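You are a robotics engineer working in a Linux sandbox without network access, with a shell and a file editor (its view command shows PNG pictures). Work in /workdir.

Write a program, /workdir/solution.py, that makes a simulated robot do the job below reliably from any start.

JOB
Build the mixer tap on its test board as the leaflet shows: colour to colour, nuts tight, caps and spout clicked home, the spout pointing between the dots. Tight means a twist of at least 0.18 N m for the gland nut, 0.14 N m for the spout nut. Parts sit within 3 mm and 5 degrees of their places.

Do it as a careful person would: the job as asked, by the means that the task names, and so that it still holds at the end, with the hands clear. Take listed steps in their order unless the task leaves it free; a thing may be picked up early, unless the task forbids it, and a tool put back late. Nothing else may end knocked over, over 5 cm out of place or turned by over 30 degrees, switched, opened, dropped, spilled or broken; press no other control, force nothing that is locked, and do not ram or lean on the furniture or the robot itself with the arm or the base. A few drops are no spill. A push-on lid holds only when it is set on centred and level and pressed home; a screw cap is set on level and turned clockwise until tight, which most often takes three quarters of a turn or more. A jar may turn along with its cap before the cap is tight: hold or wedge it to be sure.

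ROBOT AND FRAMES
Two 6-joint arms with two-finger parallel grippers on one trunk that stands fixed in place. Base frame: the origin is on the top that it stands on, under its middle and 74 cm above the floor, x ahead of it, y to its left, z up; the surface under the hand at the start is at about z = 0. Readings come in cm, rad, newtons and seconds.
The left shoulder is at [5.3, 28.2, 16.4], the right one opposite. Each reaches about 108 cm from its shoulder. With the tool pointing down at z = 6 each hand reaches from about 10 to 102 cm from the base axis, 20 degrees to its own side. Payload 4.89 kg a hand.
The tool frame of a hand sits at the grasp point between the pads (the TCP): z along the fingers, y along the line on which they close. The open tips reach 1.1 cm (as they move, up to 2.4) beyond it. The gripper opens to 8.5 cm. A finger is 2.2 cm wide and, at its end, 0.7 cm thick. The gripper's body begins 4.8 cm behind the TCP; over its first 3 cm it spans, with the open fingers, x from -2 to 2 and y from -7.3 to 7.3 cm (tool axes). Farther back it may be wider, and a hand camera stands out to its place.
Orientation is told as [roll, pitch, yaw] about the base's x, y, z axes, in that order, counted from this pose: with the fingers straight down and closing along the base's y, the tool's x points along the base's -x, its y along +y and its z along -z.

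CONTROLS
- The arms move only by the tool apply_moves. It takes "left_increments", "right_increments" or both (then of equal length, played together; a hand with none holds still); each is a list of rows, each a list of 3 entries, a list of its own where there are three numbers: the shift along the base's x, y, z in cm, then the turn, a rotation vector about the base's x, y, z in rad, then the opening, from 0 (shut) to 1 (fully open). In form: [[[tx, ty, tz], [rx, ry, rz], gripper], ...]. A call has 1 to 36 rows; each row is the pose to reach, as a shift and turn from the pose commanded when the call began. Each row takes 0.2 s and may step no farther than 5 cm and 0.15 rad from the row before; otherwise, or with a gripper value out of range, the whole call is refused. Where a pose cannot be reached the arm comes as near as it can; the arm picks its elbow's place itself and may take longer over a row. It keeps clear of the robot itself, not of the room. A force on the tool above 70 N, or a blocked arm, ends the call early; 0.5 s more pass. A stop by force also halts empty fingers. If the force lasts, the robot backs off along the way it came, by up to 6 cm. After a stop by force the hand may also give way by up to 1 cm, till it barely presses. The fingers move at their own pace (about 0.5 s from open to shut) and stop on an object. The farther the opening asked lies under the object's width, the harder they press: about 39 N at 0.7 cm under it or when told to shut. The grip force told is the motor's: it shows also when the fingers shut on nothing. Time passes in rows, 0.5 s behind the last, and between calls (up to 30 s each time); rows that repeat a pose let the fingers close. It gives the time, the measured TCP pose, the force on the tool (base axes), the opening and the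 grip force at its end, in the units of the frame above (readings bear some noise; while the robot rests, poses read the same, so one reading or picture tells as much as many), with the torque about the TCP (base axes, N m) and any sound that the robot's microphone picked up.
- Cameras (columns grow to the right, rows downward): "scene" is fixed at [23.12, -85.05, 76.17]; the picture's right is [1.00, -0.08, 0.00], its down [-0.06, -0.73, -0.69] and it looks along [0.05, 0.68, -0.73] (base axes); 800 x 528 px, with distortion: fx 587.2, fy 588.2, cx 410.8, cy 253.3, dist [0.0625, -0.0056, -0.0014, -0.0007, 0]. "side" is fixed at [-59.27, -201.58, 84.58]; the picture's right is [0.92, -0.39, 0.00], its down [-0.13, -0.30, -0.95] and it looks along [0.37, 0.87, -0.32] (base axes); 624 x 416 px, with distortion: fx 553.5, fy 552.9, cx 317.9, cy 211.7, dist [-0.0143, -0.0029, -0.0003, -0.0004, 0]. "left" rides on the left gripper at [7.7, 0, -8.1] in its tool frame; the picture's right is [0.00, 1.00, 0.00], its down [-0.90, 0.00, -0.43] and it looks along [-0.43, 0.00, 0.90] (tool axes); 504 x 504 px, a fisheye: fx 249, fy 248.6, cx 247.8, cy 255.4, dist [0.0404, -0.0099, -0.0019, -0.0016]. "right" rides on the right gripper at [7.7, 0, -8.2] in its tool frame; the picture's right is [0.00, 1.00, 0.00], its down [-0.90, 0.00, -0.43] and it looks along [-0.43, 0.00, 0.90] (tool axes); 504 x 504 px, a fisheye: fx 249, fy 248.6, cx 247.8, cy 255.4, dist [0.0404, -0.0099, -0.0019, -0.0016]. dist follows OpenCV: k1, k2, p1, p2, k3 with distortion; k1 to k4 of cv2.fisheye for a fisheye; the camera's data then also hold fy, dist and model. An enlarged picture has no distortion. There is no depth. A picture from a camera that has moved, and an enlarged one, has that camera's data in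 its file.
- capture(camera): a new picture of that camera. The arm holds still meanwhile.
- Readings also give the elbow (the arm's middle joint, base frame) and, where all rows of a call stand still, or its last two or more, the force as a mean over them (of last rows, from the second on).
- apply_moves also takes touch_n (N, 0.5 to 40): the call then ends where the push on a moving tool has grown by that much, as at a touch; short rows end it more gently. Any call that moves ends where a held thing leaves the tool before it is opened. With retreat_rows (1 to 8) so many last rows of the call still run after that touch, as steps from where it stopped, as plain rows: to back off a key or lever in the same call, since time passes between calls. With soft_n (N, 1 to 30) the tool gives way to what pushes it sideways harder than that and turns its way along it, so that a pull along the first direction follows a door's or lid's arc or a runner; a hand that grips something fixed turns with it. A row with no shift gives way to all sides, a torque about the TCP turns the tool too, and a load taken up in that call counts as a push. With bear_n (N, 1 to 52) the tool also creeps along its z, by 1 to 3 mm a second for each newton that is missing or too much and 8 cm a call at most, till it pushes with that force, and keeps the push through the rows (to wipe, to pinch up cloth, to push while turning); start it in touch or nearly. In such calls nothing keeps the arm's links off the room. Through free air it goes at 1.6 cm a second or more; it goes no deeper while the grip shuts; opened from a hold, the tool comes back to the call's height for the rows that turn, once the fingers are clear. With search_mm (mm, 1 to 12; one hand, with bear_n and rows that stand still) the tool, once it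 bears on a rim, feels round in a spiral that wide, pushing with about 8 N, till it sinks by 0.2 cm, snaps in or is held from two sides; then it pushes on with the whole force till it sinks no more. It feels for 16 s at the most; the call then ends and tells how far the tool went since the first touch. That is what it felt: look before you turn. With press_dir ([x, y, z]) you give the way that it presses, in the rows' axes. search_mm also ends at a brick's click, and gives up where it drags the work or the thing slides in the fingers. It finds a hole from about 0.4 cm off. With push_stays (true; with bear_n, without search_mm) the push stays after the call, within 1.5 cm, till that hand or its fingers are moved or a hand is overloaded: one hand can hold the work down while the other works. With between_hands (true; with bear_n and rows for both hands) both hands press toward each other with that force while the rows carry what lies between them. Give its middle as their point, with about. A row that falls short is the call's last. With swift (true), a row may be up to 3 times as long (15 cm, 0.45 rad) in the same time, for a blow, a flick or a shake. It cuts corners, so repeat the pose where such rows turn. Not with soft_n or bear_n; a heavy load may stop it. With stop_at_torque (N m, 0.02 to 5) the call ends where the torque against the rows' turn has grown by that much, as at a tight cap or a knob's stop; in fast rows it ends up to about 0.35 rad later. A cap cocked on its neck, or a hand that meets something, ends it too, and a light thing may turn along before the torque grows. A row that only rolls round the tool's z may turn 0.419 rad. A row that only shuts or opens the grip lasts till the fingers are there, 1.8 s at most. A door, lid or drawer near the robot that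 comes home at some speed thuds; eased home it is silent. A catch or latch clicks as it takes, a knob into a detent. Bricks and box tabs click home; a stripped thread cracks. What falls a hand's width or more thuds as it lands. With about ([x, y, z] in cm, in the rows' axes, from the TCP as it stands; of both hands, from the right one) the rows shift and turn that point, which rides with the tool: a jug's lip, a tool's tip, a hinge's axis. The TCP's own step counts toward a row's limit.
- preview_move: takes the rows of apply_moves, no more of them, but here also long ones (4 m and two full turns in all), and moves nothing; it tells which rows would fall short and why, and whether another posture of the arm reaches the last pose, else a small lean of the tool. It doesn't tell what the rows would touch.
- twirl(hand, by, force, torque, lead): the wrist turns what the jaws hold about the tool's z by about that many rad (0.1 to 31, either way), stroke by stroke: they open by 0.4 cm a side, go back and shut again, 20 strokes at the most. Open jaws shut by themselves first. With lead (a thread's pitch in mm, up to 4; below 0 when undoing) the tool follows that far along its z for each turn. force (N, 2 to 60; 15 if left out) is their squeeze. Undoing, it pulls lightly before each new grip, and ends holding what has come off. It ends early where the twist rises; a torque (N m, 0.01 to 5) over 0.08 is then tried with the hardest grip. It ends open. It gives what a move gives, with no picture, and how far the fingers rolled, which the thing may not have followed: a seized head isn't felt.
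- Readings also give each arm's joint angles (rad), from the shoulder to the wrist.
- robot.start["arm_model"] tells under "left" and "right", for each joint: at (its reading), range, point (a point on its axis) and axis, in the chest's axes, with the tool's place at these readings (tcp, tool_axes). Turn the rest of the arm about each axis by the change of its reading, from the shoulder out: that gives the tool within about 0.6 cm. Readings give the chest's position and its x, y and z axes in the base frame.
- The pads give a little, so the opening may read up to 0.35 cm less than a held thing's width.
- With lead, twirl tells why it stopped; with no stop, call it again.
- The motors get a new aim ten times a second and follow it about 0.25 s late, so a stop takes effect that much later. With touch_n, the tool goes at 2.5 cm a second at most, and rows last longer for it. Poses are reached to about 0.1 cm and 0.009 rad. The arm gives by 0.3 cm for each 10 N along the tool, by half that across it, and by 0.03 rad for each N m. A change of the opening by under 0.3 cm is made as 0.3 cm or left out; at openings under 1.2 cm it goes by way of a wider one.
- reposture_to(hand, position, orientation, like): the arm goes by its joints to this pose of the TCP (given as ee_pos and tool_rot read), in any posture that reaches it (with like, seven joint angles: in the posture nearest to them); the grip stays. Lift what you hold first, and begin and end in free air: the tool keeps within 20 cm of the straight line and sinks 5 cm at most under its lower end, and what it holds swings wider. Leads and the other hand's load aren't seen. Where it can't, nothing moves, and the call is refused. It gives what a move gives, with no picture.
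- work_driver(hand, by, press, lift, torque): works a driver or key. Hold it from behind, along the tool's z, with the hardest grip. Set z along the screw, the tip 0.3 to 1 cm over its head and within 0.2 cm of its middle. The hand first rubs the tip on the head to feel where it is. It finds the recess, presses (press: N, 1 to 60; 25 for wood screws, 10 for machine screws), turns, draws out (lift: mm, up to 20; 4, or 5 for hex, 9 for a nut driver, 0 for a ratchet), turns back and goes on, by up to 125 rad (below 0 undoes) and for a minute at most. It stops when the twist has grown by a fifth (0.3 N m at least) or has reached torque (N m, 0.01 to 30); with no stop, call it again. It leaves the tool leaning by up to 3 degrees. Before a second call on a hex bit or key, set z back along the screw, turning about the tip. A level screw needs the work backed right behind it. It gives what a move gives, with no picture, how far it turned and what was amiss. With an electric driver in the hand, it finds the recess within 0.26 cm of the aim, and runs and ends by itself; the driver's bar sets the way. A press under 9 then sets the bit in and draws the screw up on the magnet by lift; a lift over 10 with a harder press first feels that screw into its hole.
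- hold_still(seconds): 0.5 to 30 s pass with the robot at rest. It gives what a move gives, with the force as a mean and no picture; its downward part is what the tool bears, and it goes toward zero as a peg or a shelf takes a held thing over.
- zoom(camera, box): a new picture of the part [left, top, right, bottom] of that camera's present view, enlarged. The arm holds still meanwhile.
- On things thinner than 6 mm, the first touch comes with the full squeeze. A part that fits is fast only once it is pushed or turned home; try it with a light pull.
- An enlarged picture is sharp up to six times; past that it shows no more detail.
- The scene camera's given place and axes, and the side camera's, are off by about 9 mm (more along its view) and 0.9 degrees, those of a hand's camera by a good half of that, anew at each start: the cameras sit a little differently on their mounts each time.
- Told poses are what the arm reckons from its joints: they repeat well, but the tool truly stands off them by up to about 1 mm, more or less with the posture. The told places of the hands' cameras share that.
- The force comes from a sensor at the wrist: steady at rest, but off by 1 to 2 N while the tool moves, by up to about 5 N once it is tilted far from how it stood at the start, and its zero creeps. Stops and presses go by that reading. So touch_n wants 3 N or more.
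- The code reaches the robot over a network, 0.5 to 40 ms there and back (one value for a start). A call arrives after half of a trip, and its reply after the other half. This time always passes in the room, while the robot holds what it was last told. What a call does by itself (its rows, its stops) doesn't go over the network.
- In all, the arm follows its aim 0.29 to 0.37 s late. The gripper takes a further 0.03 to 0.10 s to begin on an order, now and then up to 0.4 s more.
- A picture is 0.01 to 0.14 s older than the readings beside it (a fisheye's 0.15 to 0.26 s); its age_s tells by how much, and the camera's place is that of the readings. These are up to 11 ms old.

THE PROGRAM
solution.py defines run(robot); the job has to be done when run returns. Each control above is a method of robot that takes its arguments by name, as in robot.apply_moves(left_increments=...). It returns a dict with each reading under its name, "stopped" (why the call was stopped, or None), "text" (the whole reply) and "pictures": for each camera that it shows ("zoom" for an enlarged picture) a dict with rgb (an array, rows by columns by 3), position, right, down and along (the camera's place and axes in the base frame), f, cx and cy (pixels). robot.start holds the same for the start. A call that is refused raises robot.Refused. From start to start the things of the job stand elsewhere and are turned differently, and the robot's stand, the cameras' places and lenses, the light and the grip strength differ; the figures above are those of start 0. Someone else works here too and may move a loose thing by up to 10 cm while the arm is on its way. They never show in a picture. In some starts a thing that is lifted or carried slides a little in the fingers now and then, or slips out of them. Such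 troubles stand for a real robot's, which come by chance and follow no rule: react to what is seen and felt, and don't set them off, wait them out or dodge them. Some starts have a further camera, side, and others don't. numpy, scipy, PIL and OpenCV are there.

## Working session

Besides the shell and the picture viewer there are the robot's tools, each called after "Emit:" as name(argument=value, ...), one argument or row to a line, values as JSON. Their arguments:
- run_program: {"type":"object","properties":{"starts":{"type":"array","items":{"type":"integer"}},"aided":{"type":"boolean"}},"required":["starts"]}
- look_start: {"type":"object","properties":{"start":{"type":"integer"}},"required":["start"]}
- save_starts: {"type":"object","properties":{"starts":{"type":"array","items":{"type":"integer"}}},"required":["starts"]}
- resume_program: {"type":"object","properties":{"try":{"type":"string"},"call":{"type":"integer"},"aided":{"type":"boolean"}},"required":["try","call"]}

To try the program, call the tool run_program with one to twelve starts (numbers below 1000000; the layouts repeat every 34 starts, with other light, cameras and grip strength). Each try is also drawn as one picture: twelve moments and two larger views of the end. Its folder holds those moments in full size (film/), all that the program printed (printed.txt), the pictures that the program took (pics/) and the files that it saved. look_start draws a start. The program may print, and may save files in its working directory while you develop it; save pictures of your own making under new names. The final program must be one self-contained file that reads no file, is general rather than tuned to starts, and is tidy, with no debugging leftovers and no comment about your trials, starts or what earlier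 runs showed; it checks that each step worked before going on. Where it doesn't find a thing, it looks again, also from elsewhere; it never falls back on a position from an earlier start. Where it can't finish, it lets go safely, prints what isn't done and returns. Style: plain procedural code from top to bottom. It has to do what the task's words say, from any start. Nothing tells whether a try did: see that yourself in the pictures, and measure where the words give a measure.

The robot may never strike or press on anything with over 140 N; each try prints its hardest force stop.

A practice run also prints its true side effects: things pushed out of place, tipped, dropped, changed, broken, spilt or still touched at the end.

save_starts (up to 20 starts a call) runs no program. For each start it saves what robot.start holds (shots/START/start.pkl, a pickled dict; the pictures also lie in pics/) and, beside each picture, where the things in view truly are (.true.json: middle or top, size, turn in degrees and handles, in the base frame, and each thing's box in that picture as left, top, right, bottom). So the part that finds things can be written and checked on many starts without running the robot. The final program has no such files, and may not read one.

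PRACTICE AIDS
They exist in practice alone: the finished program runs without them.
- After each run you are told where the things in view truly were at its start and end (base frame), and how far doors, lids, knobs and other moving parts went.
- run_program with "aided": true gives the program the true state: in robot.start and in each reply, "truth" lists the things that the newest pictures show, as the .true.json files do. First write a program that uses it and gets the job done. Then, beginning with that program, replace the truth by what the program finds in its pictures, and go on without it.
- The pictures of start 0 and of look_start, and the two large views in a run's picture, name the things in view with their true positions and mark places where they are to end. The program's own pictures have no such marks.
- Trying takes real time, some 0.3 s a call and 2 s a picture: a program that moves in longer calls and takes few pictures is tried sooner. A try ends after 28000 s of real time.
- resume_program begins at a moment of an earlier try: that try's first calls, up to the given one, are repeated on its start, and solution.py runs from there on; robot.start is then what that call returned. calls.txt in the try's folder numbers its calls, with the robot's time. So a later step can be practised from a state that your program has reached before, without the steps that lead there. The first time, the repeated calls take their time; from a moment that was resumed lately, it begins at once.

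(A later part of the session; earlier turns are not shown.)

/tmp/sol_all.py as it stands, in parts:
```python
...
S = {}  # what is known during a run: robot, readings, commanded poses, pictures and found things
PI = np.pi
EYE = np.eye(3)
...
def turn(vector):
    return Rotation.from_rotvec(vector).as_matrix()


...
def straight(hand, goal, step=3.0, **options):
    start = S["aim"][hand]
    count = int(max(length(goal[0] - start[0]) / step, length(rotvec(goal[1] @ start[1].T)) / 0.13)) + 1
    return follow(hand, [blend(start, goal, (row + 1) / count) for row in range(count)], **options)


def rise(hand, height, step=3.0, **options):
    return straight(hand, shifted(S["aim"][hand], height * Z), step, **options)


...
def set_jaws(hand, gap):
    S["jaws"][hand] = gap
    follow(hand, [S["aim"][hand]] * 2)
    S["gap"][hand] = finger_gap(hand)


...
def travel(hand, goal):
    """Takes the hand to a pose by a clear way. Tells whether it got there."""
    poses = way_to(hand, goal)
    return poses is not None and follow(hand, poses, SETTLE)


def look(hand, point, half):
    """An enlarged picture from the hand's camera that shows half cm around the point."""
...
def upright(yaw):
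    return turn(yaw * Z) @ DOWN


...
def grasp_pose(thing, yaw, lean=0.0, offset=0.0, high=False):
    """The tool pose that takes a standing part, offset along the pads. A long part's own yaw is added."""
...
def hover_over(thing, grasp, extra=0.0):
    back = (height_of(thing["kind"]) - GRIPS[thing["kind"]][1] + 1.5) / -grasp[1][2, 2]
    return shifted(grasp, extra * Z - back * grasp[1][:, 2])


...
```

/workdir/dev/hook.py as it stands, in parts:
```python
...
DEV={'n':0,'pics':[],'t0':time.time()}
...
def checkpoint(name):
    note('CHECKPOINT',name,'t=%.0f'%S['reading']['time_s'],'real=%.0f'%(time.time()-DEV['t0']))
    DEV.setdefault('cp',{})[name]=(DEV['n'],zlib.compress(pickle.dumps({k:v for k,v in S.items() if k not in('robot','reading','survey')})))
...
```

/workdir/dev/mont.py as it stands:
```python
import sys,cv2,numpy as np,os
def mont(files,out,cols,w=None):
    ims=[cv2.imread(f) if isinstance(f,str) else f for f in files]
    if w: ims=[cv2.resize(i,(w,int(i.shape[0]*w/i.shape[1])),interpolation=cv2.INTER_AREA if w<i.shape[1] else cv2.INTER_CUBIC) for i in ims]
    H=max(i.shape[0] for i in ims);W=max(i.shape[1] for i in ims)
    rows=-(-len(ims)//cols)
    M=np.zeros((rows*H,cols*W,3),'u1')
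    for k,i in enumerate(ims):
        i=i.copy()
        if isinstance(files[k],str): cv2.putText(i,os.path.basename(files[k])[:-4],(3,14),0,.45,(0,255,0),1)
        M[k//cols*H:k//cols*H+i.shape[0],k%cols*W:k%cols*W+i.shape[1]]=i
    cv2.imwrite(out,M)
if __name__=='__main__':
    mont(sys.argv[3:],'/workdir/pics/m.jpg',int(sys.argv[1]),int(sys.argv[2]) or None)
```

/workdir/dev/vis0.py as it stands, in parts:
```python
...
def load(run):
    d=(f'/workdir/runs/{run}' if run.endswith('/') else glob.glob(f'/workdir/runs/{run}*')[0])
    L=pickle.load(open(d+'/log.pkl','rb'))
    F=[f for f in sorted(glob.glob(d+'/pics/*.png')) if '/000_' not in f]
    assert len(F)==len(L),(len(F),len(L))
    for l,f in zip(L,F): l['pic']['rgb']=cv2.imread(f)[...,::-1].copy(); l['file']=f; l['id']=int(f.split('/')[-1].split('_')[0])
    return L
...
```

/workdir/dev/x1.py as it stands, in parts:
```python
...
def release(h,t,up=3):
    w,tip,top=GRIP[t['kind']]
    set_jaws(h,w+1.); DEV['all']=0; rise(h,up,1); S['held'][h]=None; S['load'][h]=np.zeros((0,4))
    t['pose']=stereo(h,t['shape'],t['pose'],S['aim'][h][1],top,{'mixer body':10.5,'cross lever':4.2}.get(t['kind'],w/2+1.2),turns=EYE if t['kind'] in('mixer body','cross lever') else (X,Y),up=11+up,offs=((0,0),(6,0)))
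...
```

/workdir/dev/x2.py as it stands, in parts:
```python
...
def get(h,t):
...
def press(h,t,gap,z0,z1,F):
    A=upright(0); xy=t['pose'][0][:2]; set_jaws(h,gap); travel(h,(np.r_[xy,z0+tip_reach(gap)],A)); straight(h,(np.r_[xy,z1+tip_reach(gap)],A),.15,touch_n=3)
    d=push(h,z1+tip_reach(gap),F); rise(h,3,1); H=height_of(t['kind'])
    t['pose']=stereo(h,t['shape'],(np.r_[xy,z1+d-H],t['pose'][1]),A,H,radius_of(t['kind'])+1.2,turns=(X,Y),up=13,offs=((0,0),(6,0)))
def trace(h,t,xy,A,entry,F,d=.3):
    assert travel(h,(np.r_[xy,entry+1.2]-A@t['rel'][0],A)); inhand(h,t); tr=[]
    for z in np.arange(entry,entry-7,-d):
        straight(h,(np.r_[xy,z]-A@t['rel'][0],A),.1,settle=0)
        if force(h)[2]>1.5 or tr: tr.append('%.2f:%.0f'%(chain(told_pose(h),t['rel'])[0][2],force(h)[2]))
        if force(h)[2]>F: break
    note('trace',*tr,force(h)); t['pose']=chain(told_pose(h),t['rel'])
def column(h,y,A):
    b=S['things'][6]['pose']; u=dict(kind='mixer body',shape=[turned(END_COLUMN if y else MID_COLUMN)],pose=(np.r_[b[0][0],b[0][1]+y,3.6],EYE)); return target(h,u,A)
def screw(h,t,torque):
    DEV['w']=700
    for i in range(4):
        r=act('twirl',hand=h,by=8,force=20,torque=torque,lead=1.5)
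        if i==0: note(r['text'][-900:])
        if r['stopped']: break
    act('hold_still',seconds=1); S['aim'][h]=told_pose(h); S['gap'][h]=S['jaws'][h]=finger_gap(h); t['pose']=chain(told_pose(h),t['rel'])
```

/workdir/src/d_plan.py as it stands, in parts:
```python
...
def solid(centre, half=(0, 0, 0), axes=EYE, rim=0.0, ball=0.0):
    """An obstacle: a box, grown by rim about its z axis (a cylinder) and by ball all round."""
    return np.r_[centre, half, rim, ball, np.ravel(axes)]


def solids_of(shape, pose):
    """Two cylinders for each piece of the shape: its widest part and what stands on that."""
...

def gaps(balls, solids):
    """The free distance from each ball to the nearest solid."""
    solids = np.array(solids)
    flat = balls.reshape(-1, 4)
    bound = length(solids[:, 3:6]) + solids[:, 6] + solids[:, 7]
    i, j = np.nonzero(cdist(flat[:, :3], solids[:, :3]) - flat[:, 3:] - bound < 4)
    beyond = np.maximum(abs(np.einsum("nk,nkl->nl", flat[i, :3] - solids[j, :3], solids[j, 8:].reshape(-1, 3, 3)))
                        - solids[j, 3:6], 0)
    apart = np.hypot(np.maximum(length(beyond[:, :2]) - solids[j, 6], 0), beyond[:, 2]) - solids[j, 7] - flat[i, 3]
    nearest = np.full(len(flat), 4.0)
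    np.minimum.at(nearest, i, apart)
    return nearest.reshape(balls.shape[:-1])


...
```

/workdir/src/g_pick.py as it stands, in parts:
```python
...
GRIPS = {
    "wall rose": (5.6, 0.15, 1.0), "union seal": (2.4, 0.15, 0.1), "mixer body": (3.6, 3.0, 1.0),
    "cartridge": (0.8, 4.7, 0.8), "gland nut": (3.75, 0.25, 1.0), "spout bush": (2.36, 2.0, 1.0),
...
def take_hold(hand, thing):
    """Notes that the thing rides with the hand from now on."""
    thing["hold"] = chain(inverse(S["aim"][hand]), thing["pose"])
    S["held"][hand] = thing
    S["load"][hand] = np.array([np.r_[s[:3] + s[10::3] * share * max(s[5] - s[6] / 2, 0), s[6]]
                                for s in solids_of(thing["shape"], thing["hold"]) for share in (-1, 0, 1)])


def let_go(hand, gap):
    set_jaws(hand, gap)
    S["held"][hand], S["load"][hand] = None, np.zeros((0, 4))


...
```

```bash
cd /workdir && cat dev/hook.py dev/x1.py dev/x2.py dev/x3.py dev/mk.py
```

```text
# ======== development hooks (not part of the final program)
import pickle,time,os,base64,zlib
np.set_printoptions(suppress=True,precision=2,linewidth=220)
DEV={'n':0,'pics':[],'t0':time.time()}
def note(*a):
    with open('log.txt','a') as f: print(f"[{DEV['n']}]",*[('%.3f'%x if isinstance(x,float) else x) for x in a],file=f)
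_act=act
def act(control,**k):
    DEV['n']+=1
    r=_act(control,**k)
    if control=='preview_move' and 'short' in r['text']: note('  preview',len(list(k.values())[0]),r['text'].split('(',1)[-1][:90])
    if control not in('zoom','capture','preview_move'):
        h=k.get('hand') or ('left' if 'left_increments' in k else 'right')
        o={a:b for a,b in k.items() if 'increments' not in a and a!='hand'}
        ex={a:b for a,b in r.items() if not a.startswith(('left_','right_','chest','stopped in')) and a not in('text','pictures','time_s','truth') and 'joints allow' not in a and b is not None and 'mean' not in a}
        if 'tr' in DEV: DEV['tr'].append('%.2f:%.0f'%(r[h+'_ee_pos'][2],r[h+'_ft_force'][2])+('(%.0f)'%np.hypot(*r[h+'_ft_force'][:2]) if np.hypot(*r[h+'_ft_force'][:2])>4 else ''))
        if 'stopped' in ex: ex['stopped']=ex['stopped'].split(': ',1)[-1].replace('the force on the tool changed by as much as was asked','touch').split('; the commanded')[0]
        if o or ex or DEV.get('all'): note(' ',h[0],control[:5],o,np.array(r[h+'_ee_pos']),'F',np.array(r[h+'_ft_force']),'Tz',r[h+'_torque'][2],'g',r[h+'_finger_gap'],r[h+'_grip_force'],str(ex)[:DEV.get('w',400)] if ex else '')
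    return r
_look=look
def look(*a,**k):
    p=_look(*a,**k); p['i']=len(DEV['pics']); p['call']=DEV['n']
    DEV['pics'].append({**{k:v for k,v in p.items() if k!='rgb'},'fits':[],'tag':DEV.get('tag','')})
    return p
_refine=refine
def refine(shape,pose,pictures,*a,**k):
    r=_refine(shape,pose,pictures,*a,**k)
    for p in pictures:
        if 'i' in p and p['i']<len(DEV['pics']): DEV['pics'][p['i']]['fits'].append((shape,r[0],r[1]))
    return r
def checkpoint(name):
    note('CHECKPOINT',name,'t=%.0f'%S['reading']['time_s'],'real=%.0f'%(time.time()-DEV['t0']))
    DEV.setdefault('cp',{})[name]=(DEV['n'],zlib.compress(pickle.dumps({k:v for k,v in S.items() if k not in('robot','reading','survey')})))
def dump():
    pickle.dump(dict(pics=DEV['pics'],mount=S.get('mount'),fix=S.get('fix'),cp=DEV.get('cp'),things=S.get('things')),open('log.pkl','wb'))
def restore(robot):
    S.update(pickle.loads(zlib.decompress(base64.b64decode(STATE[1]))),robot=robot,reading=robot.start); DEV['n']=STATE[0]
    if 'left_ee_pos' not in robot.start: act('hold_still',seconds=.5)
    S.setdefault('fix',{h:(np.zeros(3),EYE) for h in SIDE})
_push=push
def push(h,stop,limit):
    DEV['tr']=[]; r=_push(h,stop,limit); note('push',stop,limit,'->',r,*DEV.pop('tr')); return r

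_pick=pick
GRIP={'wall rose':(5.6,.15,1.5),'union seal':(2.4,.15,.8),'mixer body':(3.6,3.0,6.2),'cartridge':(.8,4.7,7.),'gland nut':(3.75,.25,1.4),'spout bush':(2.36,2.0,3.2),'spout ring':(3.14,.15,.8),'spout nut':(3.95,.5,2.),'valve cover':(4.6,.2,2.),'cross lever':(2.2,.3,1.8),'index cap':(1.9,.2,1.1)}
def init(robot):
    S.update(robot=robot,reading=robot.start,aim={},mount={},gap={},jaws={},things=[],fixtures=[],load={h:np.zeros((0,4)) for h in SIDE},held={h:None for h in SIDE},lens={})
    for h in SIDE:
        S['aim'][h]=told_pose(h); q=robot.start['pictures'][h]; S['gap'][h]=S['jaws'][h]=8.5; S.setdefault('fix',{})[h]=(np.zeros(3),EYE)
        A=Rotation.from_matrix(np.array([q['right'],q['down'],q['along']]).T).as_matrix()
        S['mount'][h]=chain(inverse(S['aim'][h]),(np.array(q['position']),A)); S['lens'][h]={k:q[k] for k in('f','cx','cy','dist')}
def add(kind,x,y,yaw=0,z=0):
    t=dict(kind=kind,shape=SHAPES[kind],pose=(np.array([x,y,z],float),turn(Z*np.radians(yaw)))); S['things'].append(t); return t
def calibrate(h,t):
    top=t['pose'][0]+4.5*Z; az=polar(h,(top,DOWN))[1]; obs=[]
    for yaw,off in [(-2.2,(0,0,14)),(-2.2,(7.8,0,13)),(-.75,(4,5,14)),(-.75,(0,0,26)),(.75,(7.8,0,22)),(.75,(4,-5,14)),(2.2,(0,0,14)),(2.2,(7.8,0,13))]:
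        A=upright(az+yaw)
        if not travel(h,eye_at(h,top+A@np.multiply(off,[1,1,-1]),A)): note('skip',yaw,off); continue
        p=look(h,top-Z,3); q,s=slide_match(t['shape'],t['pose'],p,1.2); q,s2=refine(t['shape'],q,[p])
        obs.append((p,project(p,q[0]+3.8*Z)))
    def res(x):
        S['fix'][h]=(x[:3],turn(x[3:6]))
        return np.r_[np.ravel([project(p,np.r_[x[6:],5.6])-u for p,u in obs]),x[:3]/2,x[3:6]*10]
    s=least_squares(res,np.r_[np.zeros(6),top[:2]],loss='soft_l1'); note('cal',h,s.x.round(4).tolist(),res(s.x).std())
    M=[chain(inverse(p['tool']),camera(p)) for p,u in obs]; S['mount'][h]=(np.mean([m[0] for m in M],0),M[0][1])
def stereo(h,shape,pose,A,top,half,shifts=EYE,turns=(),offs=((0,0),(7.77,0)),up=12):
    V=[]
    for o in offs:
        assert travel(h,eye_at(h,pose[0]+(top+up)*Z+A@np.r_[o,0],A))
        V.append(look(h,pose[0]+(top-.5)*Z,half))
    q,s=slide_match(shape,pose,V[0],1.0)
    if len(V)>1: q,s=slide_match(shape,q,V[1],.8,(Z,.1*A[:,1]))
    q,s2=refine(shape,q,V,shifts,turns); DEV['s']=s; note('stereo',DEV.get('tag'),[v['i'] for v in V],q[0].round(3).tolist(),'tilt',q[1][:2,2].round(3).tolist(),s,s2)
    return q
def inhand(h,t,turns=()):
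    w,tip,top=GRIP[t['kind']]; pose=chain(S['aim'][h],t['rel']); A=S['aim'][h][1]
    p=look(h,pose[0]+max(top-1.5,top/2)*Z,w/2+1.5); q,s=slide_match(t['shape'],pose,p,.4,(A[:,0],A[:,1]))
    q,s2=refine(t['shape'],q,[p],(X,Y),turns); q3,s3=_refine(t['shape'],q,[p],EYE,(A[:,1],))
    r=chain(inverse(S['aim'][h]),q); r3=chain(inverse(S['aim'][h]),q3)
    note('inhand',p['i'],r[0].round(3).tolist(),s,s2,'| free',r3[0].round(3).tolist(),r3[1][0,2],s3); t['rel']=r
def pick(h,t,rel=0,squeeze=1.0):
    DEV['tag']=t['kind']; w,tip,top=GRIP[t['kind']]; long=t['kind'] in('mixer body','cross lever')
    A=upright(heading(t['pose'][1][:,0])+rel) if long else upright(polar(h,(t['pose'][0],DOWN))[1]+rel)
    set_jaws(h,w+1.4)
    q=t['pose']=stereo(h,t['shape'],t['pose'],A,top,{'mixer body':10.5,'cross lever':4.2}.get(t['kind'],w/2+1.2),turns=(Z,) if long else ())
    if DEV['s']<.3:
        travel(h,eye_at(h,q[0]+Z*35,A)); p=look(h,q[0],15)
        t['pose']=max((slide_match(t['shape'],(q[0]*[1,1,0]+[dx,dy,0],q[1]),p,2.2) for dx in range(-8,9,4) for dy in range(-8,9,4)),key=lambda r:r[1])[0]; note('moved',t['pose'][0])
        return pick(h,t,rel,squeeze)
    if long: A=upright(heading(t['pose'][1][:,0])+rel)
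    g=(np.r_[q[0][:2],tip+tip_reach(w)],A)
    straight(h,shifted(g,Z*(top-tip+.5))); straight(h,g,.4,touch_n=6)
    DEV['all']=1; set_jaws(h,max(w-squeeze,0)); t['rel']=chain(inverse(S['aim'][h]),(q[0]*[1,1,0],q[1])); S['held'][h]=t
    inhand(h,t,(Z,) if long else ()); rise(h,3,1); DEV['all']=0
    S['load'][h]=np.array([[x,0,t['rel'][0][2]-w/2,w/2+.3] for x in((-7.5,-4,0,4,7.5) if t['kind']=='mixer body' else (0,))])
def place(h,t,xy,entry,seat,A,touch=6):
    assert travel(h,(np.r_[xy,entry+1.5]-A@t['rel'][0],A)); inhand(h,t)
    straight(h,(np.r_[xy,entry+.3]-A@t['rel'][0],A)); DEV['all']=1
    for z in (seat+.4,seat-1.6):
        if not straight(h,(np.r_[xy,z]-A@t['rel'][0],A),.1,touch_n=touch): break
    t['pose']=chain(told_pose(h),t['rel']); note('foot at',t['pose'][0])
def release(h,t,up=3):
    w,tip,top=GRIP[t['kind']]
    set_jaws(h,w+1.); DEV['all']=0; rise(h,up,1); S['held'][h]=None; S['load'][h]=np.zeros((0,4))
    t['pose']=stereo(h,t['shape'],t['pose'],S['aim'][h][1],top,{'mixer body':10.5,'cross lever':4.2}.get(t['kind'],w/2+1.2),turns=EYE if t['kind'] in('mixer body','cross lever') else (X,Y),up=11+up,offs=((0,0),(6,0)))
def main(robot):
    init(robot); h='right'
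    U=[add('union',31.5,y,0,1.8) for y in(7.5,-7.5)]
    S['fixtures']=[solid((31,0,.9),(5.5,12.5,.9)),solid((41,44.5,10),(7,1.5,10.3)),solid((64,0,13.5),(.5,22,15.3),turn(.48*Y))]
    for a in [('wall rose',17.7,-.1),('wall rose',19.1,-14.7),('union seal',27.1,-19),('union seal',14.7,-34.5),('mixer body',12,17.5,-33),('cartridge',36.6,-35.4),('cartridge',20.5,-36.6),('gland nut',34.9,14.5),('gland nut',39.6,32.3),('spout bush',40.4,-.1),('spout ring',37,-51.5),('spout nut',41.3,-5.9),('valve cover',49.2,7.5),('valve cover',53.6,35.4),('cross lever',44.2,-16.9,-37),('cross lever',49.6,-30.8,83),('index cap',47.6,26.2)]: add(*a)
    T=S['things']
    for k in SIDE: rise(k,38-S['aim'][k][0][2])
    park('left'); set_jaws(h,4); calibrate(h,U[0]); checkpoint('cal')
def park(h):
    p=arm_points(h,np.array([[44,2.4*SIDE[h],44,0,0,0]])); assert travel(h,(p[3][0],p[4][0]))
_measure=measure
def measure(t,V,*a):
    r=_measure(t,V,*a); note('measure',t['kind'],[v['i'] for v in V],r[0][0].round(3).tolist(),r[0][1][:2,2].round(3).tolist(),r[1]); return r
def get(h,t):
    DEV['tag']=t['kind']
    if abs(polar(OTHER[h],S['aim'][OTHER[h]])[1])<2.3: park(OTHER[h])
    for _ in range(3):
        set_jaws(h,GRIPS[t['kind']][0]+PLAY); g=next(g for g in grasp_options(h,t) if way_to(h,hover_over(t,grasp_pose(t,*g[1:])),grasp_pose(t,*g[1:]))); note('grasp',np.array(g))
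        if _pick(h,t,*g[1:]): break
        q=t['pose']; p=look_down_on(h,q[0],S['aim'][h][1],16)
        t['pose']=max((slide_match(t['shape'],(q[0]*[1,1,0]+[dx,dy,0],q[1]),p,2.2) for dx in range(-8,9,4) for dy in range(-8,9,4)),key=lambda r:r[1])[0]; note('moved',t['pose'][0])
    t['rel']=t['hold']; note('hold',t['hold'][0].round(3).tolist(),finger_gap(h),S['reading'][h+'_grip_force'],force(h)); return turn(g[2]*Y)
def inhand(h,t,turns=()):
    w,tip,top=GRIP[t['kind']]; pose=chain(S['aim'][h],t['rel']); A=S['aim'][h][1]
    p=look(h,pose[0]+max(top-1.5,top/2)*Z,radius_of(t['kind'])+1.5); q,s=slide_match(t['shape'],pose,p,.4,(A[:,0],A[:,1]))
    q,s2=refine(t['shape'],q,[p],(X,Y),turns); q3,s3=_refine(t['shape'],q,[p],EYE,(A[:,1],))
    r=chain(inverse(S['aim'][h]),q); r3=chain(inverse(S['aim'][h]),q3)
    note('inhand',p['i'],r[0].round(3).tolist(),s,s2,'| free',r3[0].round(3).tolist(),r3[1][0,2],s3)
def target(h,u,A):
    p=look_down_on(h,top_of(u),A,2.7); q,s=slide_match(u['shape'],u['pose'],p,.5); q,s2=refine(u['shape'],q,[p]); note('target',p['i'],q[0].round(3).tolist(),s); return q[0][:2]
def run(robot):
    try: restore(robot); go(S['things'])
    except Exception: import traceback; note(traceback.format_exc()[-500:])
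    finally: dump()
def press(h,t,gap,z0,z1,F):
    A=upright(0); xy=t['pose'][0][:2]; set_jaws(h,gap); travel(h,(np.r_[xy,z0+tip_reach(gap)],A)); straight(h,(np.r_[xy,z1+tip_reach(gap)],A),.15,touch_n=3)
    d=push(h,z1+tip_reach(gap),F); rise(h,3,1); H=height_of(t['kind'])
    t['pose']=stereo(h,t['shape'],(np.r_[xy,z1+d-H],t['pose'][1]),A,H,radius_of(t['kind'])+1.2,turns=(X,Y),up=13,offs=((0,0),(6,0)))
def trace(h,t,xy,A,entry,F,d=.3):
    assert travel(h,(np.r_[xy,entry+1.2]-A@t['rel'][0],A)); inhand(h,t); tr=[]
    for z in np.arange(entry,entry-7,-d):
        straight(h,(np.r_[xy,z]-A@t['rel'][0],A),.1,settle=0)
        if force(h)[2]>1.5 or tr: tr.append('%.2f:%.0f'%(chain(told_pose(h),t['rel'])[0][2],force(h)[2]))
        if force(h)[2]>F: break
    note('trace',*tr,force(h)); t['pose']=chain(told_pose(h),t['rel'])
def column(h,y,A):
    b=S['things'][6]['pose']; u=dict(kind='mixer body',shape=[turned(END_COLUMN if y else MID_COLUMN)],pose=(np.r_[b[0][0],b[0][1]+y,3.6],EYE)); return target(h,u,A)
def screw(h,t,torque):
    DEV['w']=700
    for i in range(4):
        r=act('twirl',hand=h,by=8,force=20,torque=torque,lead=1.5)
        if i==0: note(r['text'][-900:])
        if r['stopped']: break
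    act('hold_still',seconds=1); S['aim'][h]=told_pose(h); S['gap'][h]=S['jaws'][h]=finger_gap(h); t['pose']=chain(told_pose(h),t['rel'])
def go(T):
    h='right'; S['fixtures'].append(solid((31,0,.3),(1.2,14.8,.3)))
    for t in T[7:9]: press(h,t,0,17.5,13.3,40)
    checkpoint('carts')
    t=T[9]; A=upright(0)@get(h,t); trace(h,t,column(h,7.5,A),A,13.7,6); checkpoint('nut on'); screw(h,t,.3); release(h,t,5); checkpoint('nut')
# mk.py [run checkpoint] files...
import sys,glob,pickle,base64
a=sys.argv[1:]; state=''
if a and not a[0].endswith('.py'):
    d=(glob.glob(f'/workdir/runs/{a[0]}') or glob.glob(f'/workdir/runs/{a[0]}*'))[0]; n,b=pickle.load(open(d+'/log.pkl','rb'))['cp'][a[1]]
    state=f'STATE=({n},{base64.b64encode(b)!r})\n'; print('resume',d.split('/')[-1],n); a=a[2:]
s=''.join(open(f).read() for f in sorted(glob.glob('/workdir/src/*.py'))).rstrip()+'\n'
if a: s+=open('/workdir/dev/hook.py').read()+state+''.join(open('/workdir/dev/'+f).read() for f in a)
compile(s,'s','exec'); open('/workdir/solution.py','w').write(s)
```

```bash
cd /workdir && python - <<'E'
import re
p='src/g_pick.py'; s=open(p).read()
old=s[s.index('    S["load"][hand] = np.array([np.r_[s[:3]'):s.index('def let_go')]
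s=s.replace(old,'''    S["load"][hand] = balls_of(solids_of(thing["shape"], thing["hold"]))


''').replace('"mixer body": (3.6, 3.0, 1.0)','"mixer body": (3.8, 3.0, 1.0)')
open(p,'w').write(s)
p='src/d_plan.py'; s=open(p).read()
s=s.replace('''def gaps(balls, solids):''','''def balls_of(cylinders):
    """Balls that fill the cylinders: a row for a slim one, a ring for a flat one."""
    balls = []
    for cylinder in cylinders:
        half, rim = cylinder[5:7]
        places = ([turn(k * PI / 4 * Z)[:, 0] * (rim - half) for k in range(8)] if half < 0.9 * rim
                  else np.linspace((rim - half) * Z, (half - rim) * Z, int(half / rim) + 2))
        balls += [np.r_[cylinder[:3] + cylinder[8:].reshape(3, 3) @ place, min(half, rim)] for place in places]
    return np.array(balls)


def gaps(balls, solids):''')
open(p,'w').write(s)
E
sed -i 's/entry+1.2/entry+1.5/' dev/x2.py
cat > dev/x3.py <<'E'
def go(T):
    h='right'; S['fixtures'].append(solid((31,0,.3),(1.2,14.8,.3)))
    t=T[9]; A=upright(0)@get(h,t); trace(h,t,column(h,7.5,A),A,13.7,6); checkpoint('nut on'); screw(h,t,.3); release(h,t,5); checkpoint('nut')
E
python dev/mk.py 021 carts x1.py x2.py x3.py
```

```text
resume 021_start0 429
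```

Emit:
resume_program(
  try="021_start0",
  call=429,
)

```text
start 0: the program ran to its end; ended at 845 s after 47 calls; force stops 0; side effects: none; picture: runs/022_start0/film.png
truly, at the start (base frame, cm): mixer body middle [12.0, 17.5, 3.1], turned -33.0 degrees; wall rose middle [17.7, -0.1, 0.8], turned -94.0 degrees; union seal middle [14.7, -34.5, 0.4], turned 27.0 degrees; red cartridge middle [36.6, -35.4, 3.5], turned -131.0 degrees; valve cover middle [53.6, 35.4, 1.0], turned 21.0 degrees; cross lever middle [44.2, -16.9, 0.9], turned -37.0 degrees; wall rose middle [19.1, -14.7, 0.8], turned -113.0 degrees; union seal middle [27.1, -19.0, 0.4], turned 171.0 degrees; blue cartridge middle [20.5, -36.6, 3.5], turned 2.0 degrees; valve cover middle [49.2, 7.5, 1.0], turned -40.0 degrees; cross lever middle [49.6, -30.8, 0.9], turned 83.0 degrees; spout bush middle [40.4, -0.1, 1.6], turned -106.0 degrees; spout ring middle [37.0, -51.5, 0.4], turned 130.0 degrees; gland nut middle [34.9, 14.5, 0.7], turned -84.0 degrees; red index cap middle [47.6, 26.2, 0.6], turned 12.0 degrees; gland nut middle [39.6, 32.3, 0.7], turned 68.0 degrees
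truly, at the end (base frame, cm): mixer body middle [31.6, 0.0, 6.7], turned -90.0 degrees; wall rose middle [31.5, 7.6, 2.6], turned -150.0 degrees; red cartridge middle [31.5, 7.6, 10.5], turned -120.0 degrees; valve cover middle [53.6, 35.4, 1.0], turned 21.0 degrees; cross lever middle [44.2, -16.9, 0.9], turned -37.0 degrees; wall rose middle [31.6, -7.5, 2.6], turned -151.0 degrees; blue cartridge middle [31.6, -7.4, 10.5], turned -54.0 degrees; valve cover middle [49.2, 7.5, 1.0], turned -40.0 degrees; cross lever middle [49.6, -30.8, 0.9], turned 83.0 degrees; spout bush middle [40.4, -0.1, 1.6], turned -106.0 degrees; spout ring middle [37.0, -51.5, 0.4], turned 130.0 degrees; gland nut middle [31.5, 7.5, 9.9], turned -10.0 degrees; red index cap middle [47.6, 26.2, 0.6], turned 12.0 degrees; gland nut middle [39.6, 32.3, 0.7], turned 68.0 degrees; blue index cap middle [31.0, 25.2, 0.6], turned -90.0 degrees; spout nut middle [41.3, -5.9, 1.0], turned -165.0 degrees
```

```bash
cd /workdir && d=$(ls -d runs/* | tail -1); echo $d; cat $d/log.txt | cut -c1-1100
```

```text
runs/022_start0
[431] grasp [0.02 4.71 0.   0.   1.  ]
[438] measure gland nut [0, 1] [34.905, 14.519, -0.079] [0.0, 0.0] 0.747
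[440]   r apply {'touch_n': 5} [34.89 14.51  3.11] F [ 0.5 -0.5  1. ] Tz 0.020 g 4.920 0.000 
[442] hold [0.0, 0.0, 3.185] 3.770 36.700 [ 0.3 -0.3 -0.4]
[445] target 2 [31.542, 7.608, 3.6] 0.698
[448] inhand 3 [-0.015, 0.007, 3.185] 0.684 0.474 | free [-0.019, 0.007, 3.193] -0.002 0.481
[464] trace 9.53:8 [-0.7 -2.2  8.1]
[464] CHECKPOINT nut on t=736 real=181
[465]   r twirl {'by': 8, 'force': 20, 'torque': 0.3, 'lead': 1.5} [31.47  7.54 12.66] F [ 0.2 -0.1  0.8] Tz -0.020 g 5.690 0.000 {'fingers rolled': 7.994, 'strokes': 4}
[465] time_s: 767.0
left_ee_pos: [-15.83, 80.17, 36.16]
left_tool_rot: [0.0, -0.002, 2.403]
left_ft_force: [0.8, -0.3, 0.7]
left_mean force: [0.63, -0.42, 0.93]
left_torque: [0.04, 0.12, -0.01]
left_finger_gap: 4.63
left_grip_force: 0.1
left_joint angles: [-2.4, -0.171, 0.0, 1.689, 1.518, 1.571, 0.003]
left_elbow: [11.8, 37.6, 58.31]
right_ee_pos: [31.47, 7.54, 12.66]
right_tool_rot: [-0.007, -0.003, -1.716]
right_ft_force: [0.2, -0.1, 0.8]
right_mean force: [0.16, -0.09, 0.13]
right_torque: [0.01, 0.06, -0.02]
right_finger_gap: 5.69
right_grip_force: 0.0
right_joint angles: [0.852, 0.258, 0.0, 1.866, 2.117, 1.567, 2.567]
right_elbow: [12.6, -33.4, 57.5]
chest position: [-0.02, 0.0, 16.4]
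chest axes: [[1.0, 0.0, 0.0], [0.0, 1.0, 0.0], [0.0, 0.0, 1.0]]
fingers rolled: 7.994
strokes: 4
[466]   r twirl {'by': 8, 'force': 20, 'torque': 0.3, 'lead': 1.5} [31.45  7.56 12.47] F [ 0.4 -0.3  0.7] Tz 0.000 g 5.690 0.000 {'fingers rolled': 7.994, 'strokes': 4}
[467]   r twirl {'by': 8, 'force': 20, 'torque': 0.3, 'lead': 1.5} [31.49  7.45 12.41] F [ 0.5 -0.5  0.8] Tz 0.000 g 5.590 0.100 {'stopped': 'the twist at the wrist rose to the torque asked for', 'fingers rolled': 2.845, 'strokes': 4}
[468]   r hold_ {'seconds': 1} [31.49  7.45 12.41] F [ 0.5 -0.7  0.7] Tz 0.000 g 5.590 0.000 
[476] stereo gland nut [4, 5] [31.526, 7.541, 9.082] tilt [0.016, -0.006] 0.561 0.315
[476] CHECKPOINT nut t=845 real=349
```

```bash
cd /workdir && sed -i 's/        if i==0: note(r\[.text.\]\[-900:\])//; s/by=8,force=20/by=24,force=20/' dev/x2.py
cat > dev/x3.py <<'E'
def go(T):
    h='right'
    t=T[10]; A=upright(0)@get(h,t); trace(h,t,column(h,-7.5,A),A,13.7,3,.15); screw(h,t,.27); release(h,t,5); checkpoint('nut2')
    t=T[11]; A=upright(0)@get(h,t); xy=column(h,0,A); trace(h,t,xy,A,10.2,25,.2); release(h,t,5); checkpoint('bush')
    press(h,t,.3,t['pose'][0][2]+4.5,t['pose'][0][2]+2.4,40); checkpoint('bush2')
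    t=T[12]; A=upright(0)@get(h,t); trace(h,t,T[11]['pose'][0][:2],A,T[11]['pose'][0][2]+3.5,4,.15); release(h,t,5); checkpoint('ring')
E
python dev/mk.py 022 nut x1.py x2.py x3.py
```

```text
resume 022_start0 476
```

Emit:
resume_program(
  try="022_start0",
  call=476,
)

```text
start 0: the program ran to its end; ended at 1150 s after 165 calls; force stops 0; side effects: none; picture: runs/023_start0/film.png
truly, at the start (base frame, cm): mixer body middle [12.0, 17.5, 3.1], turned -33.0 degrees; wall rose middle [17.7, -0.1, 0.8], turned -94.0 degrees; union seal middle [14.7, -34.5, 0.4], turned 27.0 degrees; red cartridge middle [36.6, -35.4, 3.5], turned -131.0 degrees; valve cover middle [53.6, 35.4, 1.0], turned 21.0 degrees; cross lever middle [44.2, -16.9, 0.9], turned -37.0 degrees; wall rose middle [19.1, -14.7, 0.8], turned -113.0 degrees; union seal middle [27.1, -19.0, 0.4], turned 171.0 degrees; blue cartridge middle [20.5, -36.6, 3.5], turned 2.0 degrees; valve cover middle [49.2, 7.5, 1.0], turned -40.0 degrees; cross lever middle [49.6, -30.8, 0.9], turned 83.0 degrees; spout bush middle [40.4, -0.1, 1.6], turned -106.0 degrees; spout ring middle [37.0, -51.5, 0.4], turned 130.0 degrees; gland nut middle [34.9, 14.5, 0.7], turned -84.0 degrees; red index cap middle [47.6, 26.2, 0.6], turned 12.0 degrees; gland nut middle [39.6, 32.3, 0.7], turned 68.0 degrees
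truly, at the end (base frame, cm): mixer body middle [31.5, 0.0, 6.7], turned -90.0 degrees; wall rose middle [31.5, 7.6, 2.6], turned -150.0 degrees; red cartridge middle [31.4, 7.5, 10.5], turned -119.0 degrees; valve cover middle [53.6, 35.4, 1.0], turned 21.0 degrees; cross lever middle [44.2, -16.9, 0.9], turned -37.0 degrees; wall rose middle [31.6, -7.5, 2.6], turned -151.0 degrees; blue cartridge middle [31.6, -7.5, 10.5], turned -54.0 degrees; valve cover middle [49.2, 7.5, 1.0], turned -40.0 degrees; cross lever middle [49.6, -30.8, 0.9], turned 83.0 degrees; spout bush middle [31.6, 0.0, 9.0], turned -117.0 degrees; spout ring middle [36.9, -51.6, 0.4], turned 129.0 degrees; gland nut middle [31.4, 7.5, 9.9], turned -9.0 degrees; red index cap middle [47.6, 26.2, 0.6], turned 12.0 degrees; gland nut middle [31.5, -7.5, 9.9], turned 0.0 degrees; blue index cap middle [31.0, 25.2, 0.6], turned -90.0 degrees; spout nut middle [41.3, -5.9, 1.0], turned -165.0 degrees
```

```bash
cd /workdir && d=$(ls -d runs/* | tail -1); echo $d; cat $d/log.txt | cut -c1-600
```

```text
runs/023_start0
[478] grasp [0.77 0.98 0.   0.   0.  ]
[485] measure gland nut [0, 1] [39.661, 32.278, -0.036] [0.0, 0.0] 0.723
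[487]   r apply {'touch_n': 5} [39.64 32.28  2.49] F [ 0.4 -0.5  0.6] Tz 0.030 g 4.800 0.000 
[489] hold [0.0, 0.0, 2.535] 3.720 32.600 [ 0.8 -0.3 -0.4]
[493] target 2 [31.607, -7.468, 3.6] 0.771
[496] inhand 3 [0.034, -0.008, 2.535] 0.690 0.387 | free [0.003, -0.007, 2.586] -0.009 0.491
[526] trace 9.58:6 [-1.1 -1.4  6. ]
[527]   r twirl {'by': 24, 'force': 20, 'torque': 0.27, 'lead': 1.5} [31.46 -7.52 11.82] F [ 0.1 -0.5  0.3] Tz -0.020 g 5.590 0.000 {'fingers rolled': 17.802, 'strokes': 7}
[528]   r twirl {'by': 24, 'force': 20, 'torque': 0.27, 'lead': 1.5} [31.47 -7.52 11.79] F [ 0.3 -0.5  0.3] Tz 0.000 g 5.520 0.000 {'stopped': 'the twist at the wrist rose to the torque asked for', 'fingers rolled': 1.082, 'strokes': 3}
[529]   r hold_ {'seconds': 1} [31.47 -7.52 11.79] F [ 0.3 -0.6  0.5] Tz 0.000 g 5.520 0.200 
[537] stereo gland nut [4, 5] [31.526, -7.551, 9.111] tilt [0.013, 0.004] 0.573 0.365
[537] CHECKPOINT nut2 t=1010 real=357
[539] grasp [0.74 0.2  0.   0.   0.  ]
[546] measure spout bush [6, 7] [40.436, -0.088, -0.072] [0.0, 0.0] 0.567
[548]   r apply {'touch_n': 5} [40.41 -0.11  4.32] F [ 0.3 -0.1  0.4] Tz 0.010 g 3.600 0.000 
[550] hold [0.0, 0.0, 4.394] 2.350 36.500 [ 0.2 -0.4 -0.3]
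[553] target 8 [31.542, -0.061, 3.6] 0.762
[556] inhand 9 [-0.046, 0.013, 4.394] 0.687 0.377 | free [0.061, 0.001, 4.318] -0.013 0.414
[574] trace 9.50:4 9.40:6 9.27:8 9.27:11 9.15:12 9.04:15 8.99:18 8.74:18 8.70:21 8.51:21 8.28:21 8.16:21 7.90:22 7.80:25 [-4.2 -1.7 25.3]
[582] stereo spout bush [10, 11] [31.545, -0.013, 7.838] tilt [0.028, 0.003] 0.669 0.321
[582] CHECKPOINT bush t=1066 real=422
[586]   r apply {'touch_n': 3} [31.56 -0.02 13.55] F [-0.1 -0.5  0.8] Tz -0.030 g 0.310 0.000 {'stopped': 'touch'}
[597]   r apply {} [31.3  -0.18 13.02] F [ 0.  -0.8  1. ] Tz 0.000 g 0.190 0.100 {'stopped': 'the held thing left the tool'}
[597] push 12.637 40 -> 0.283 13.52:8 13.46:11 13.45:19(5) 13.36:20 13.12:20 12.96:23 12.94:29 12.93:34(6) 12.93:39(5) 12.92:46(4) 13.02:1
[604] stereo spout bush [12, 13] [31.527, 0.025, 7.349] tilt [0.019, -0.005] 0.640 0.258
[604] CHECKPOINT bush2 t=1094 real=465
[606] grasp [0.77 5.5  0.   0.   0.  ]
[614] measure spout ring [14, 15] [36.961, -51.515, -0.118] [0.0, 0.0] 0.833
[616]   r apply {'touch_n': 5} [ 36.96 -51.54   2.39] F [ 0.3 -0.6  0.5] Tz 0.000 g 4.370 0.100 
[618] hold [0.0, 0.0, 2.494] 2.950 0.100 [ 0.1 -0.1 -0.4]
[622] inhand 16 [-0.283, 0.441, 2.494] 0.017 0.025 | free [-0.391, 0.438, 2.631] 0.006 0.029
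[633] trace 9.58:2 9.54:5 [-0.1 -2.1  4.9]
[641] stereo spout ring [17, 18] [31.547, -0.042, 8.907] tilt [-0.016, 0.001] 0.527 0.373
[641] CHECKPOINT ring t=1150 real=503
```

```bash
cd /workdir && cat dev/show.py dev/lib.py && python dev/show.py last 3 420 14 15 16 4 5 12
```

```text
# show.py run cols width ids...   (id, a-b, suffix r = raw)
from lib import *
D=loadrun(sys.argv[1]); ims=[]
for a in sys.argv[4:]:
    raw=a.endswith('r'); a=a.rstrip('r'); r=[int(x) for x in a.split('-')]
    for i in range(r[0],min(r[-1]+1,len(D['pics']))):
        p=D['pics'][i]; f=p['fits'][-1:]
        ims.append(overlay(p,[] if raw else [x[:2] for x in f],f"{i} [{p['call']}] {p['tag']} "+(f'{f[0][2]:.2f}' if f else '')))
mont(ims,'/workdir/pics/m.jpg',int(sys.argv[2]),int(sys.argv[3]))
import glob,sys,pickle,time,json
sys.path.insert(0,'/workdir/dev')
src=''.join(open(f).read() for f in sorted(glob.glob('/workdir/src/*.py')))
open('/tmp/sol_all.py','w').write(src)
exec(compile(src,'/tmp/sol_all.py','exec'))
np.set_printoptions(suppress=True,precision=3,linewidth=200)
from mont import mont
def overlay(pic,items,text='',k=1):
    im=cv2.resize(pic['rgb'][...,::-1],None,fx=k,fy=k,interpolation=cv2.INTER_CUBIC)
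    for shape,pose in items:
        P,T=outline(shape,pose,pic,.12)
        if len(P):
            for u in drawn(pic,pose,P,T)[0]: cv2.circle(im,tuple(((u+.5)*k-.5).round().astype(int).tolist()),1 if k>1 else 0,(255,0,255),-1)
    cv2.putText(im,text,(4,20),0,.6,(0,255,0),2)
    return im
def rundir(run):
    return sorted(glob.glob('/workdir/runs/*'))[-1] if run=='last' else (glob.glob(f'/workdir/runs/{run}') or glob.glob(f'/workdir/runs/{run}*'))[0]
def loadrun(run):
    d=rundir(run); D=pickle.load(open(d+'/log.pkl','rb'))
    F=sorted([f for f in glob.glob(d+'/pics/*_zoom.png') if '/000_' not in f],key=lambda f:int(f.split('/')[-1].split('_')[0]))
    F=F[-len(D['pics']):]
    for p,f in zip(D['pics'],F): p['rgb']=cv2.imread(f)[...,::-1].copy()
    S['mount']=D['mount']; S['fix']=D.get('fix')
    return D
def loadstate(run,name):
    import zlib
    S.update(pickle.loads(zlib.decompress(pickle.load(open(rundir(run)+'/log.pkl','rb'))['cp'][name][1])))
def parked(h,az=2.4):
    p=arm_points(h,np.array([[44,az*SIDE[h],44,0,0,0]])); return p[3][0],p[4][0]
def profile(V,c,rs,zs,n=12,z0=0):
    from scipy.ndimage import maximum_filter
    a=np.linspace(0,2*PI,72,endpoint=False); R,Zz,A=np.meshgrid(rs,zs,a,indexing='ij'); out=[]
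    for p in V:
        uv=project(p,np.stack([c[0]+R*np.cos(A),c[1]+R*np.sin(A),Zz+z0],-1)); t=unit(np.roll(uv,1,2)-np.roll(uv,-1,2))
        f=sample(edge_field(p['rgb'],1.),uv.reshape(-1,72,2)).reshape(*R.shape,3)
        out.append(np.maximum((-f[...,0]*(t[...,0]**2-t[...,1]**2)-f[...,1]*2*t[...,0]*t[...,1])/(f[...,2]+60),0).mean(-1))
    m=np.mean(out,0); pk=sorted(np.argwhere(m==maximum_filter(m,5)),key=lambda k:-m[tuple(k)])[:n]
    return ' '.join(f'(r{rs[i]:.2f} z{zs[j]:.2f} {m[i,j]:.2f})' for i,j in pk)
```

View /workdir/pics/m.jpg

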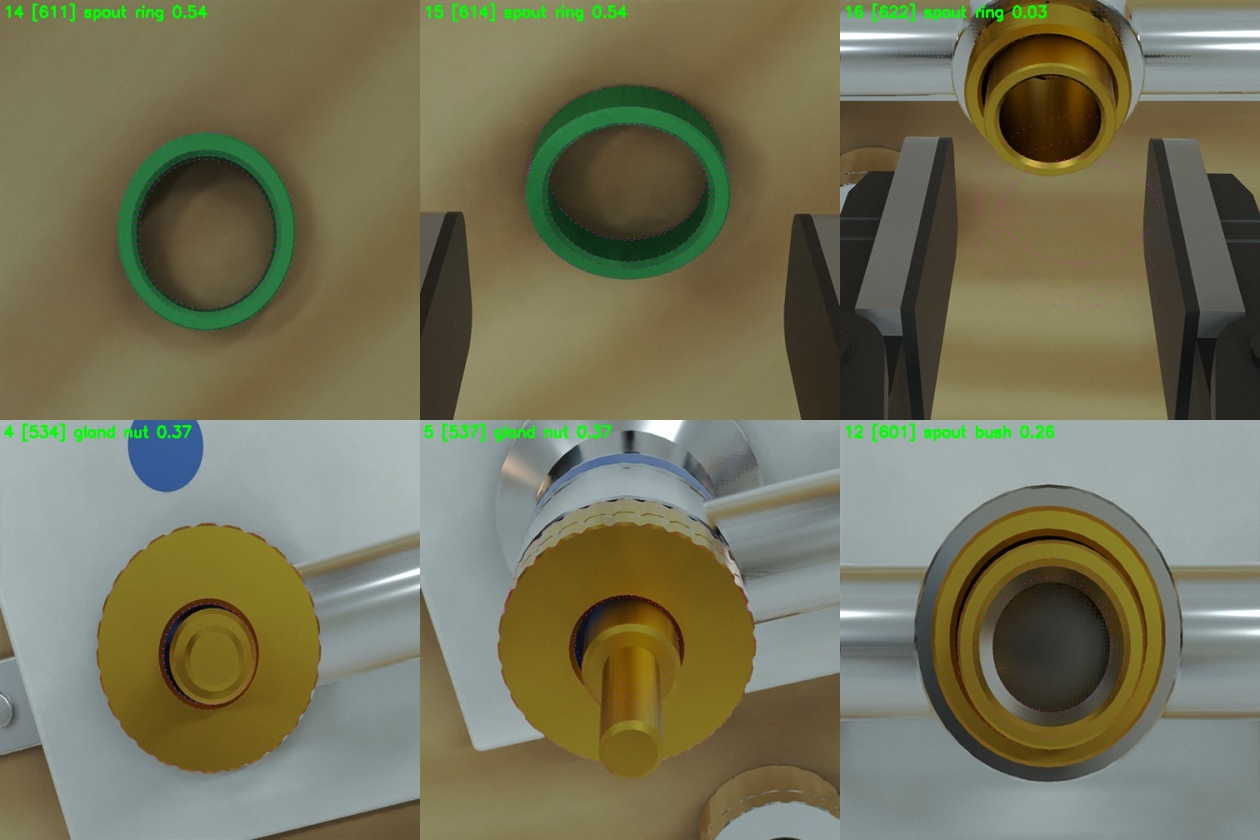

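```bash
cd /workdir && python - <<'E'
import json,glob
seen={}
for f in glob.glob('shots/0/pics/*.true.json'):
    d=json.load(open(f))
    for t in (d if isinstance(d,list) else d.get('things',d)):
        seen[t['name']]=t.get('size')
print(seen)
E
cat > dev/x3.py <<'E'
def go(T):
    h='right'; t=T[12]; t['pose']=(np.array([36.961,-51.515,0]),EYE); DEV['tag']='ring'
    set_jaws(h,4.3); g=grasp_pose(t,5.5); travel(h,hover_over(t,g)); DEV['all']=1
    for w in (3.0,2.85,2.7,2.5):
        straight(h,g,.5); set_jaws(h,w); look(h,t['pose'][0],2.5); rise(h,.5,.2,settle=6); look(h,t['pose'][0]+.5*Z,2.5); straight(h,g,.5); set_jaws(h,3.8)
E
python dev/mk.py 023 bush2 x1.py x2.py x3.py
```

```text
{'mixer body': [18.8, 3.8, 6.2], 'wall rose': [5.6, 5.6, 1.5], 'union seal': [2.4, 2.4, 0.8], 'red cartridge': [2.2, 2.2, 7.0], 'valve cover': [4.6, 4.6, 2.0], 'cross lever': [6.8, 2.1, 1.8], 'blue cartridge': [2.2, 2.2, 7.0], 'spout bush': [2.4, 2.4, 3.2], 'spout ring': [3.1, 3.1, 0.8], 'gland nut': [3.8, 3.8, 1.4], 'red index cap': [1.9, 1.9, 1.1]}
resume 023_start0 604
```

Emit:
resume_program(
  try="023_start0",
  call=604,
)

```text
start 0: the program ran to its end; ended at 1144 s after 32 calls; force stops 0; side effects: none; picture: runs/024_start0/film.png
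truly, at the start (base frame, cm): mixer body middle [12.0, 17.5, 3.1], turned -33.0 degrees; wall rose middle [17.7, -0.1, 0.8], turned -94.0 degrees; union seal middle [14.7, -34.5, 0.4], turned 27.0 degrees; red cartridge middle [36.6, -35.4, 3.5], turned -131.0 degrees; valve cover middle [53.6, 35.4, 1.0], turned 21.0 degrees; cross lever middle [44.2, -16.9, 0.9], turned -37.0 degrees; wall rose middle [19.1, -14.7, 0.8], turned -113.0 degrees; union seal middle [27.1, -19.0, 0.4], turned 171.0 degrees; blue cartridge middle [20.5, -36.6, 3.5], turned 2.0 degrees; valve cover middle [49.2, 7.5, 1.0], turned -40.0 degrees; cross lever middle [49.6, -30.8, 0.9], turned 83.0 degrees; spout bush middle [40.4, -0.1, 1.6], turned -106.0 degrees; spout ring middle [37.0, -51.5, 0.4], turned 130.0 degrees; gland nut middle [34.9, 14.5, 0.7], turned -84.0 degrees; red index cap middle [47.6, 26.2, 0.6], turned 12.0 degrees; gland nut middle [39.6, 32.3, 0.7], turned 68.0 degrees
truly, at the end (base frame, cm): mixer body middle [31.5, 0.0, 6.7], turned -90.0 degrees; wall rose middle [31.5, 7.6, 2.6], turned -150.0 degrees; red cartridge middle [31.4, 7.5, 10.5], turned -119.0 degrees; valve cover middle [53.6, 35.4, 1.0], turned 21.0 degrees; cross lever middle [44.2, -16.9, 0.9], turned -37.0 degrees; wall rose middle [31.6, -7.5, 2.6], turned -151.0 degrees; blue cartridge middle [31.6, -7.5, 10.5], turned -54.0 degrees; valve cover middle [49.2, 7.5, 1.0], turned -40.0 degrees; cross lever middle [49.6, -30.8, 0.9], turned 83.0 degrees; spout bush middle [31.6, 0.0, 9.0], turned -117.0 degrees; spout ring middle [37.2, -51.3, 0.4], turned 121.0 degrees; gland nut middle [31.4, 7.5, 9.9], turned -9.0 degrees; red index cap middle [47.6, 26.2, 0.6], turned 12.0 degrees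; gland nut middle [31.5, -7.5, 9.9], turned 0.0 degrees; blue index cap middle [31.0, 25.2, 0.6], turned -90.0 degrees; spout nut middle [41.3, -5.9, 1.0], turned -165.0 degrees
```

```bash
cd /workdir && d=$(ls -d runs/* | tail -1); echo $d; cat $d/log.txt | cut -c1-200; python dev/show.py last 4 320 0-7
```

```text
runs/024_start0
[609]   r apply {} [ 36.97 -51.51   2.49] F [ 0.1 -0.6  0.3] Tz 0.020 g 4.270 0.000 
[610]   r apply {} [ 36.97 -51.51   2.49] F [ 0.1 -0.4  0.1] Tz 0.010 g 3.000 1.100 
[612]   r apply {} [ 36.94 -51.46   2.98] F [ 0.3 -0.6 -0.2] Tz -0.010 g 3.000 0.800 
[614]   r apply {} [ 36.97 -51.5    2.53] F [ 0.1 -0.2  0.5] Tz -0.010 g 3.000 0.000 
[615]   r apply {} [ 36.97 -51.5    2.52] F [ 0.5 -0.3  0.5] Tz -0.010 g 3.790 0.000 
[616]   r apply {} [ 36.97 -51.5    2.52] F [ 0.1 -0.4  0.5] Tz -0.010 g 3.790 0.100 
[617]   r apply {} [ 36.97 -51.5    2.53] F [0.5 0.1 0.4] Tz 0.010 g 2.930 0.300 
[619]   r apply {} [ 36.95 -51.49   3.07] F [0.  0.  2.5] Tz 0.020 g 2.930 0.600 
[621]   r apply {} [ 37.05 -51.53   2.94] F [ 0.4  4.1 13.4] Tz -0.010 g 3.050 2.400 
[622]   r apply {} [ 37.   -51.56   2.98] F [ 0.1 -0.7  0.6] Tz 0.000 g 3.790 0.200 
[623]   r apply {} [ 37.   -51.56   2.98] F [ 0.3 -0.5  0.5] Tz 0.000 g 3.790 0.400 
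[624]   r apply {} [ 37.02 -51.58   3.09] F [-1.   0.2  4. ] Tz 0.000 g 2.710 0.800 
[626]   r apply {} [ 37.03 -51.57   3.1 ] F [-0.1 -0.6  6.8] Tz -0.020 g 2.710 0.400 
[628]   r apply {} [ 37.07 -51.53   3.05] F [ 0.   3.9 20. ] Tz 0.000 g 2.810 3.000 
[629]   r apply {} [ 37.04 -51.56   3.1 ] F [0. 0. 0.] Tz -0.020 g 3.790 0.100 
[630]   r apply {} [ 37.04 -51.56   3.1 ] F [-0.1 -0.1  0.3] Tz -0.010 g 3.790 0.100 
[631]   r apply {} [ 37.04 -51.57   3.11] F [ 0.4 -0.1  0.5] Tz -0.020 g 2.520 0.000 
[633]   r apply {} [ 37.04 -51.56   3.11] F [1.6 0.2 5.7] Tz -0.010 g 2.570 0.800 
[635]   r apply {} [ 37.11 -51.5    3.08] F [-0.2  3.3 19.2] Tz 0.040 g 2.590 2.600 
[636]   r apply {} [ 37.1  -51.51   3.12] F [ 0.  -0.6 -0.3] Tz 0.010 g 3.790 0.100 
```

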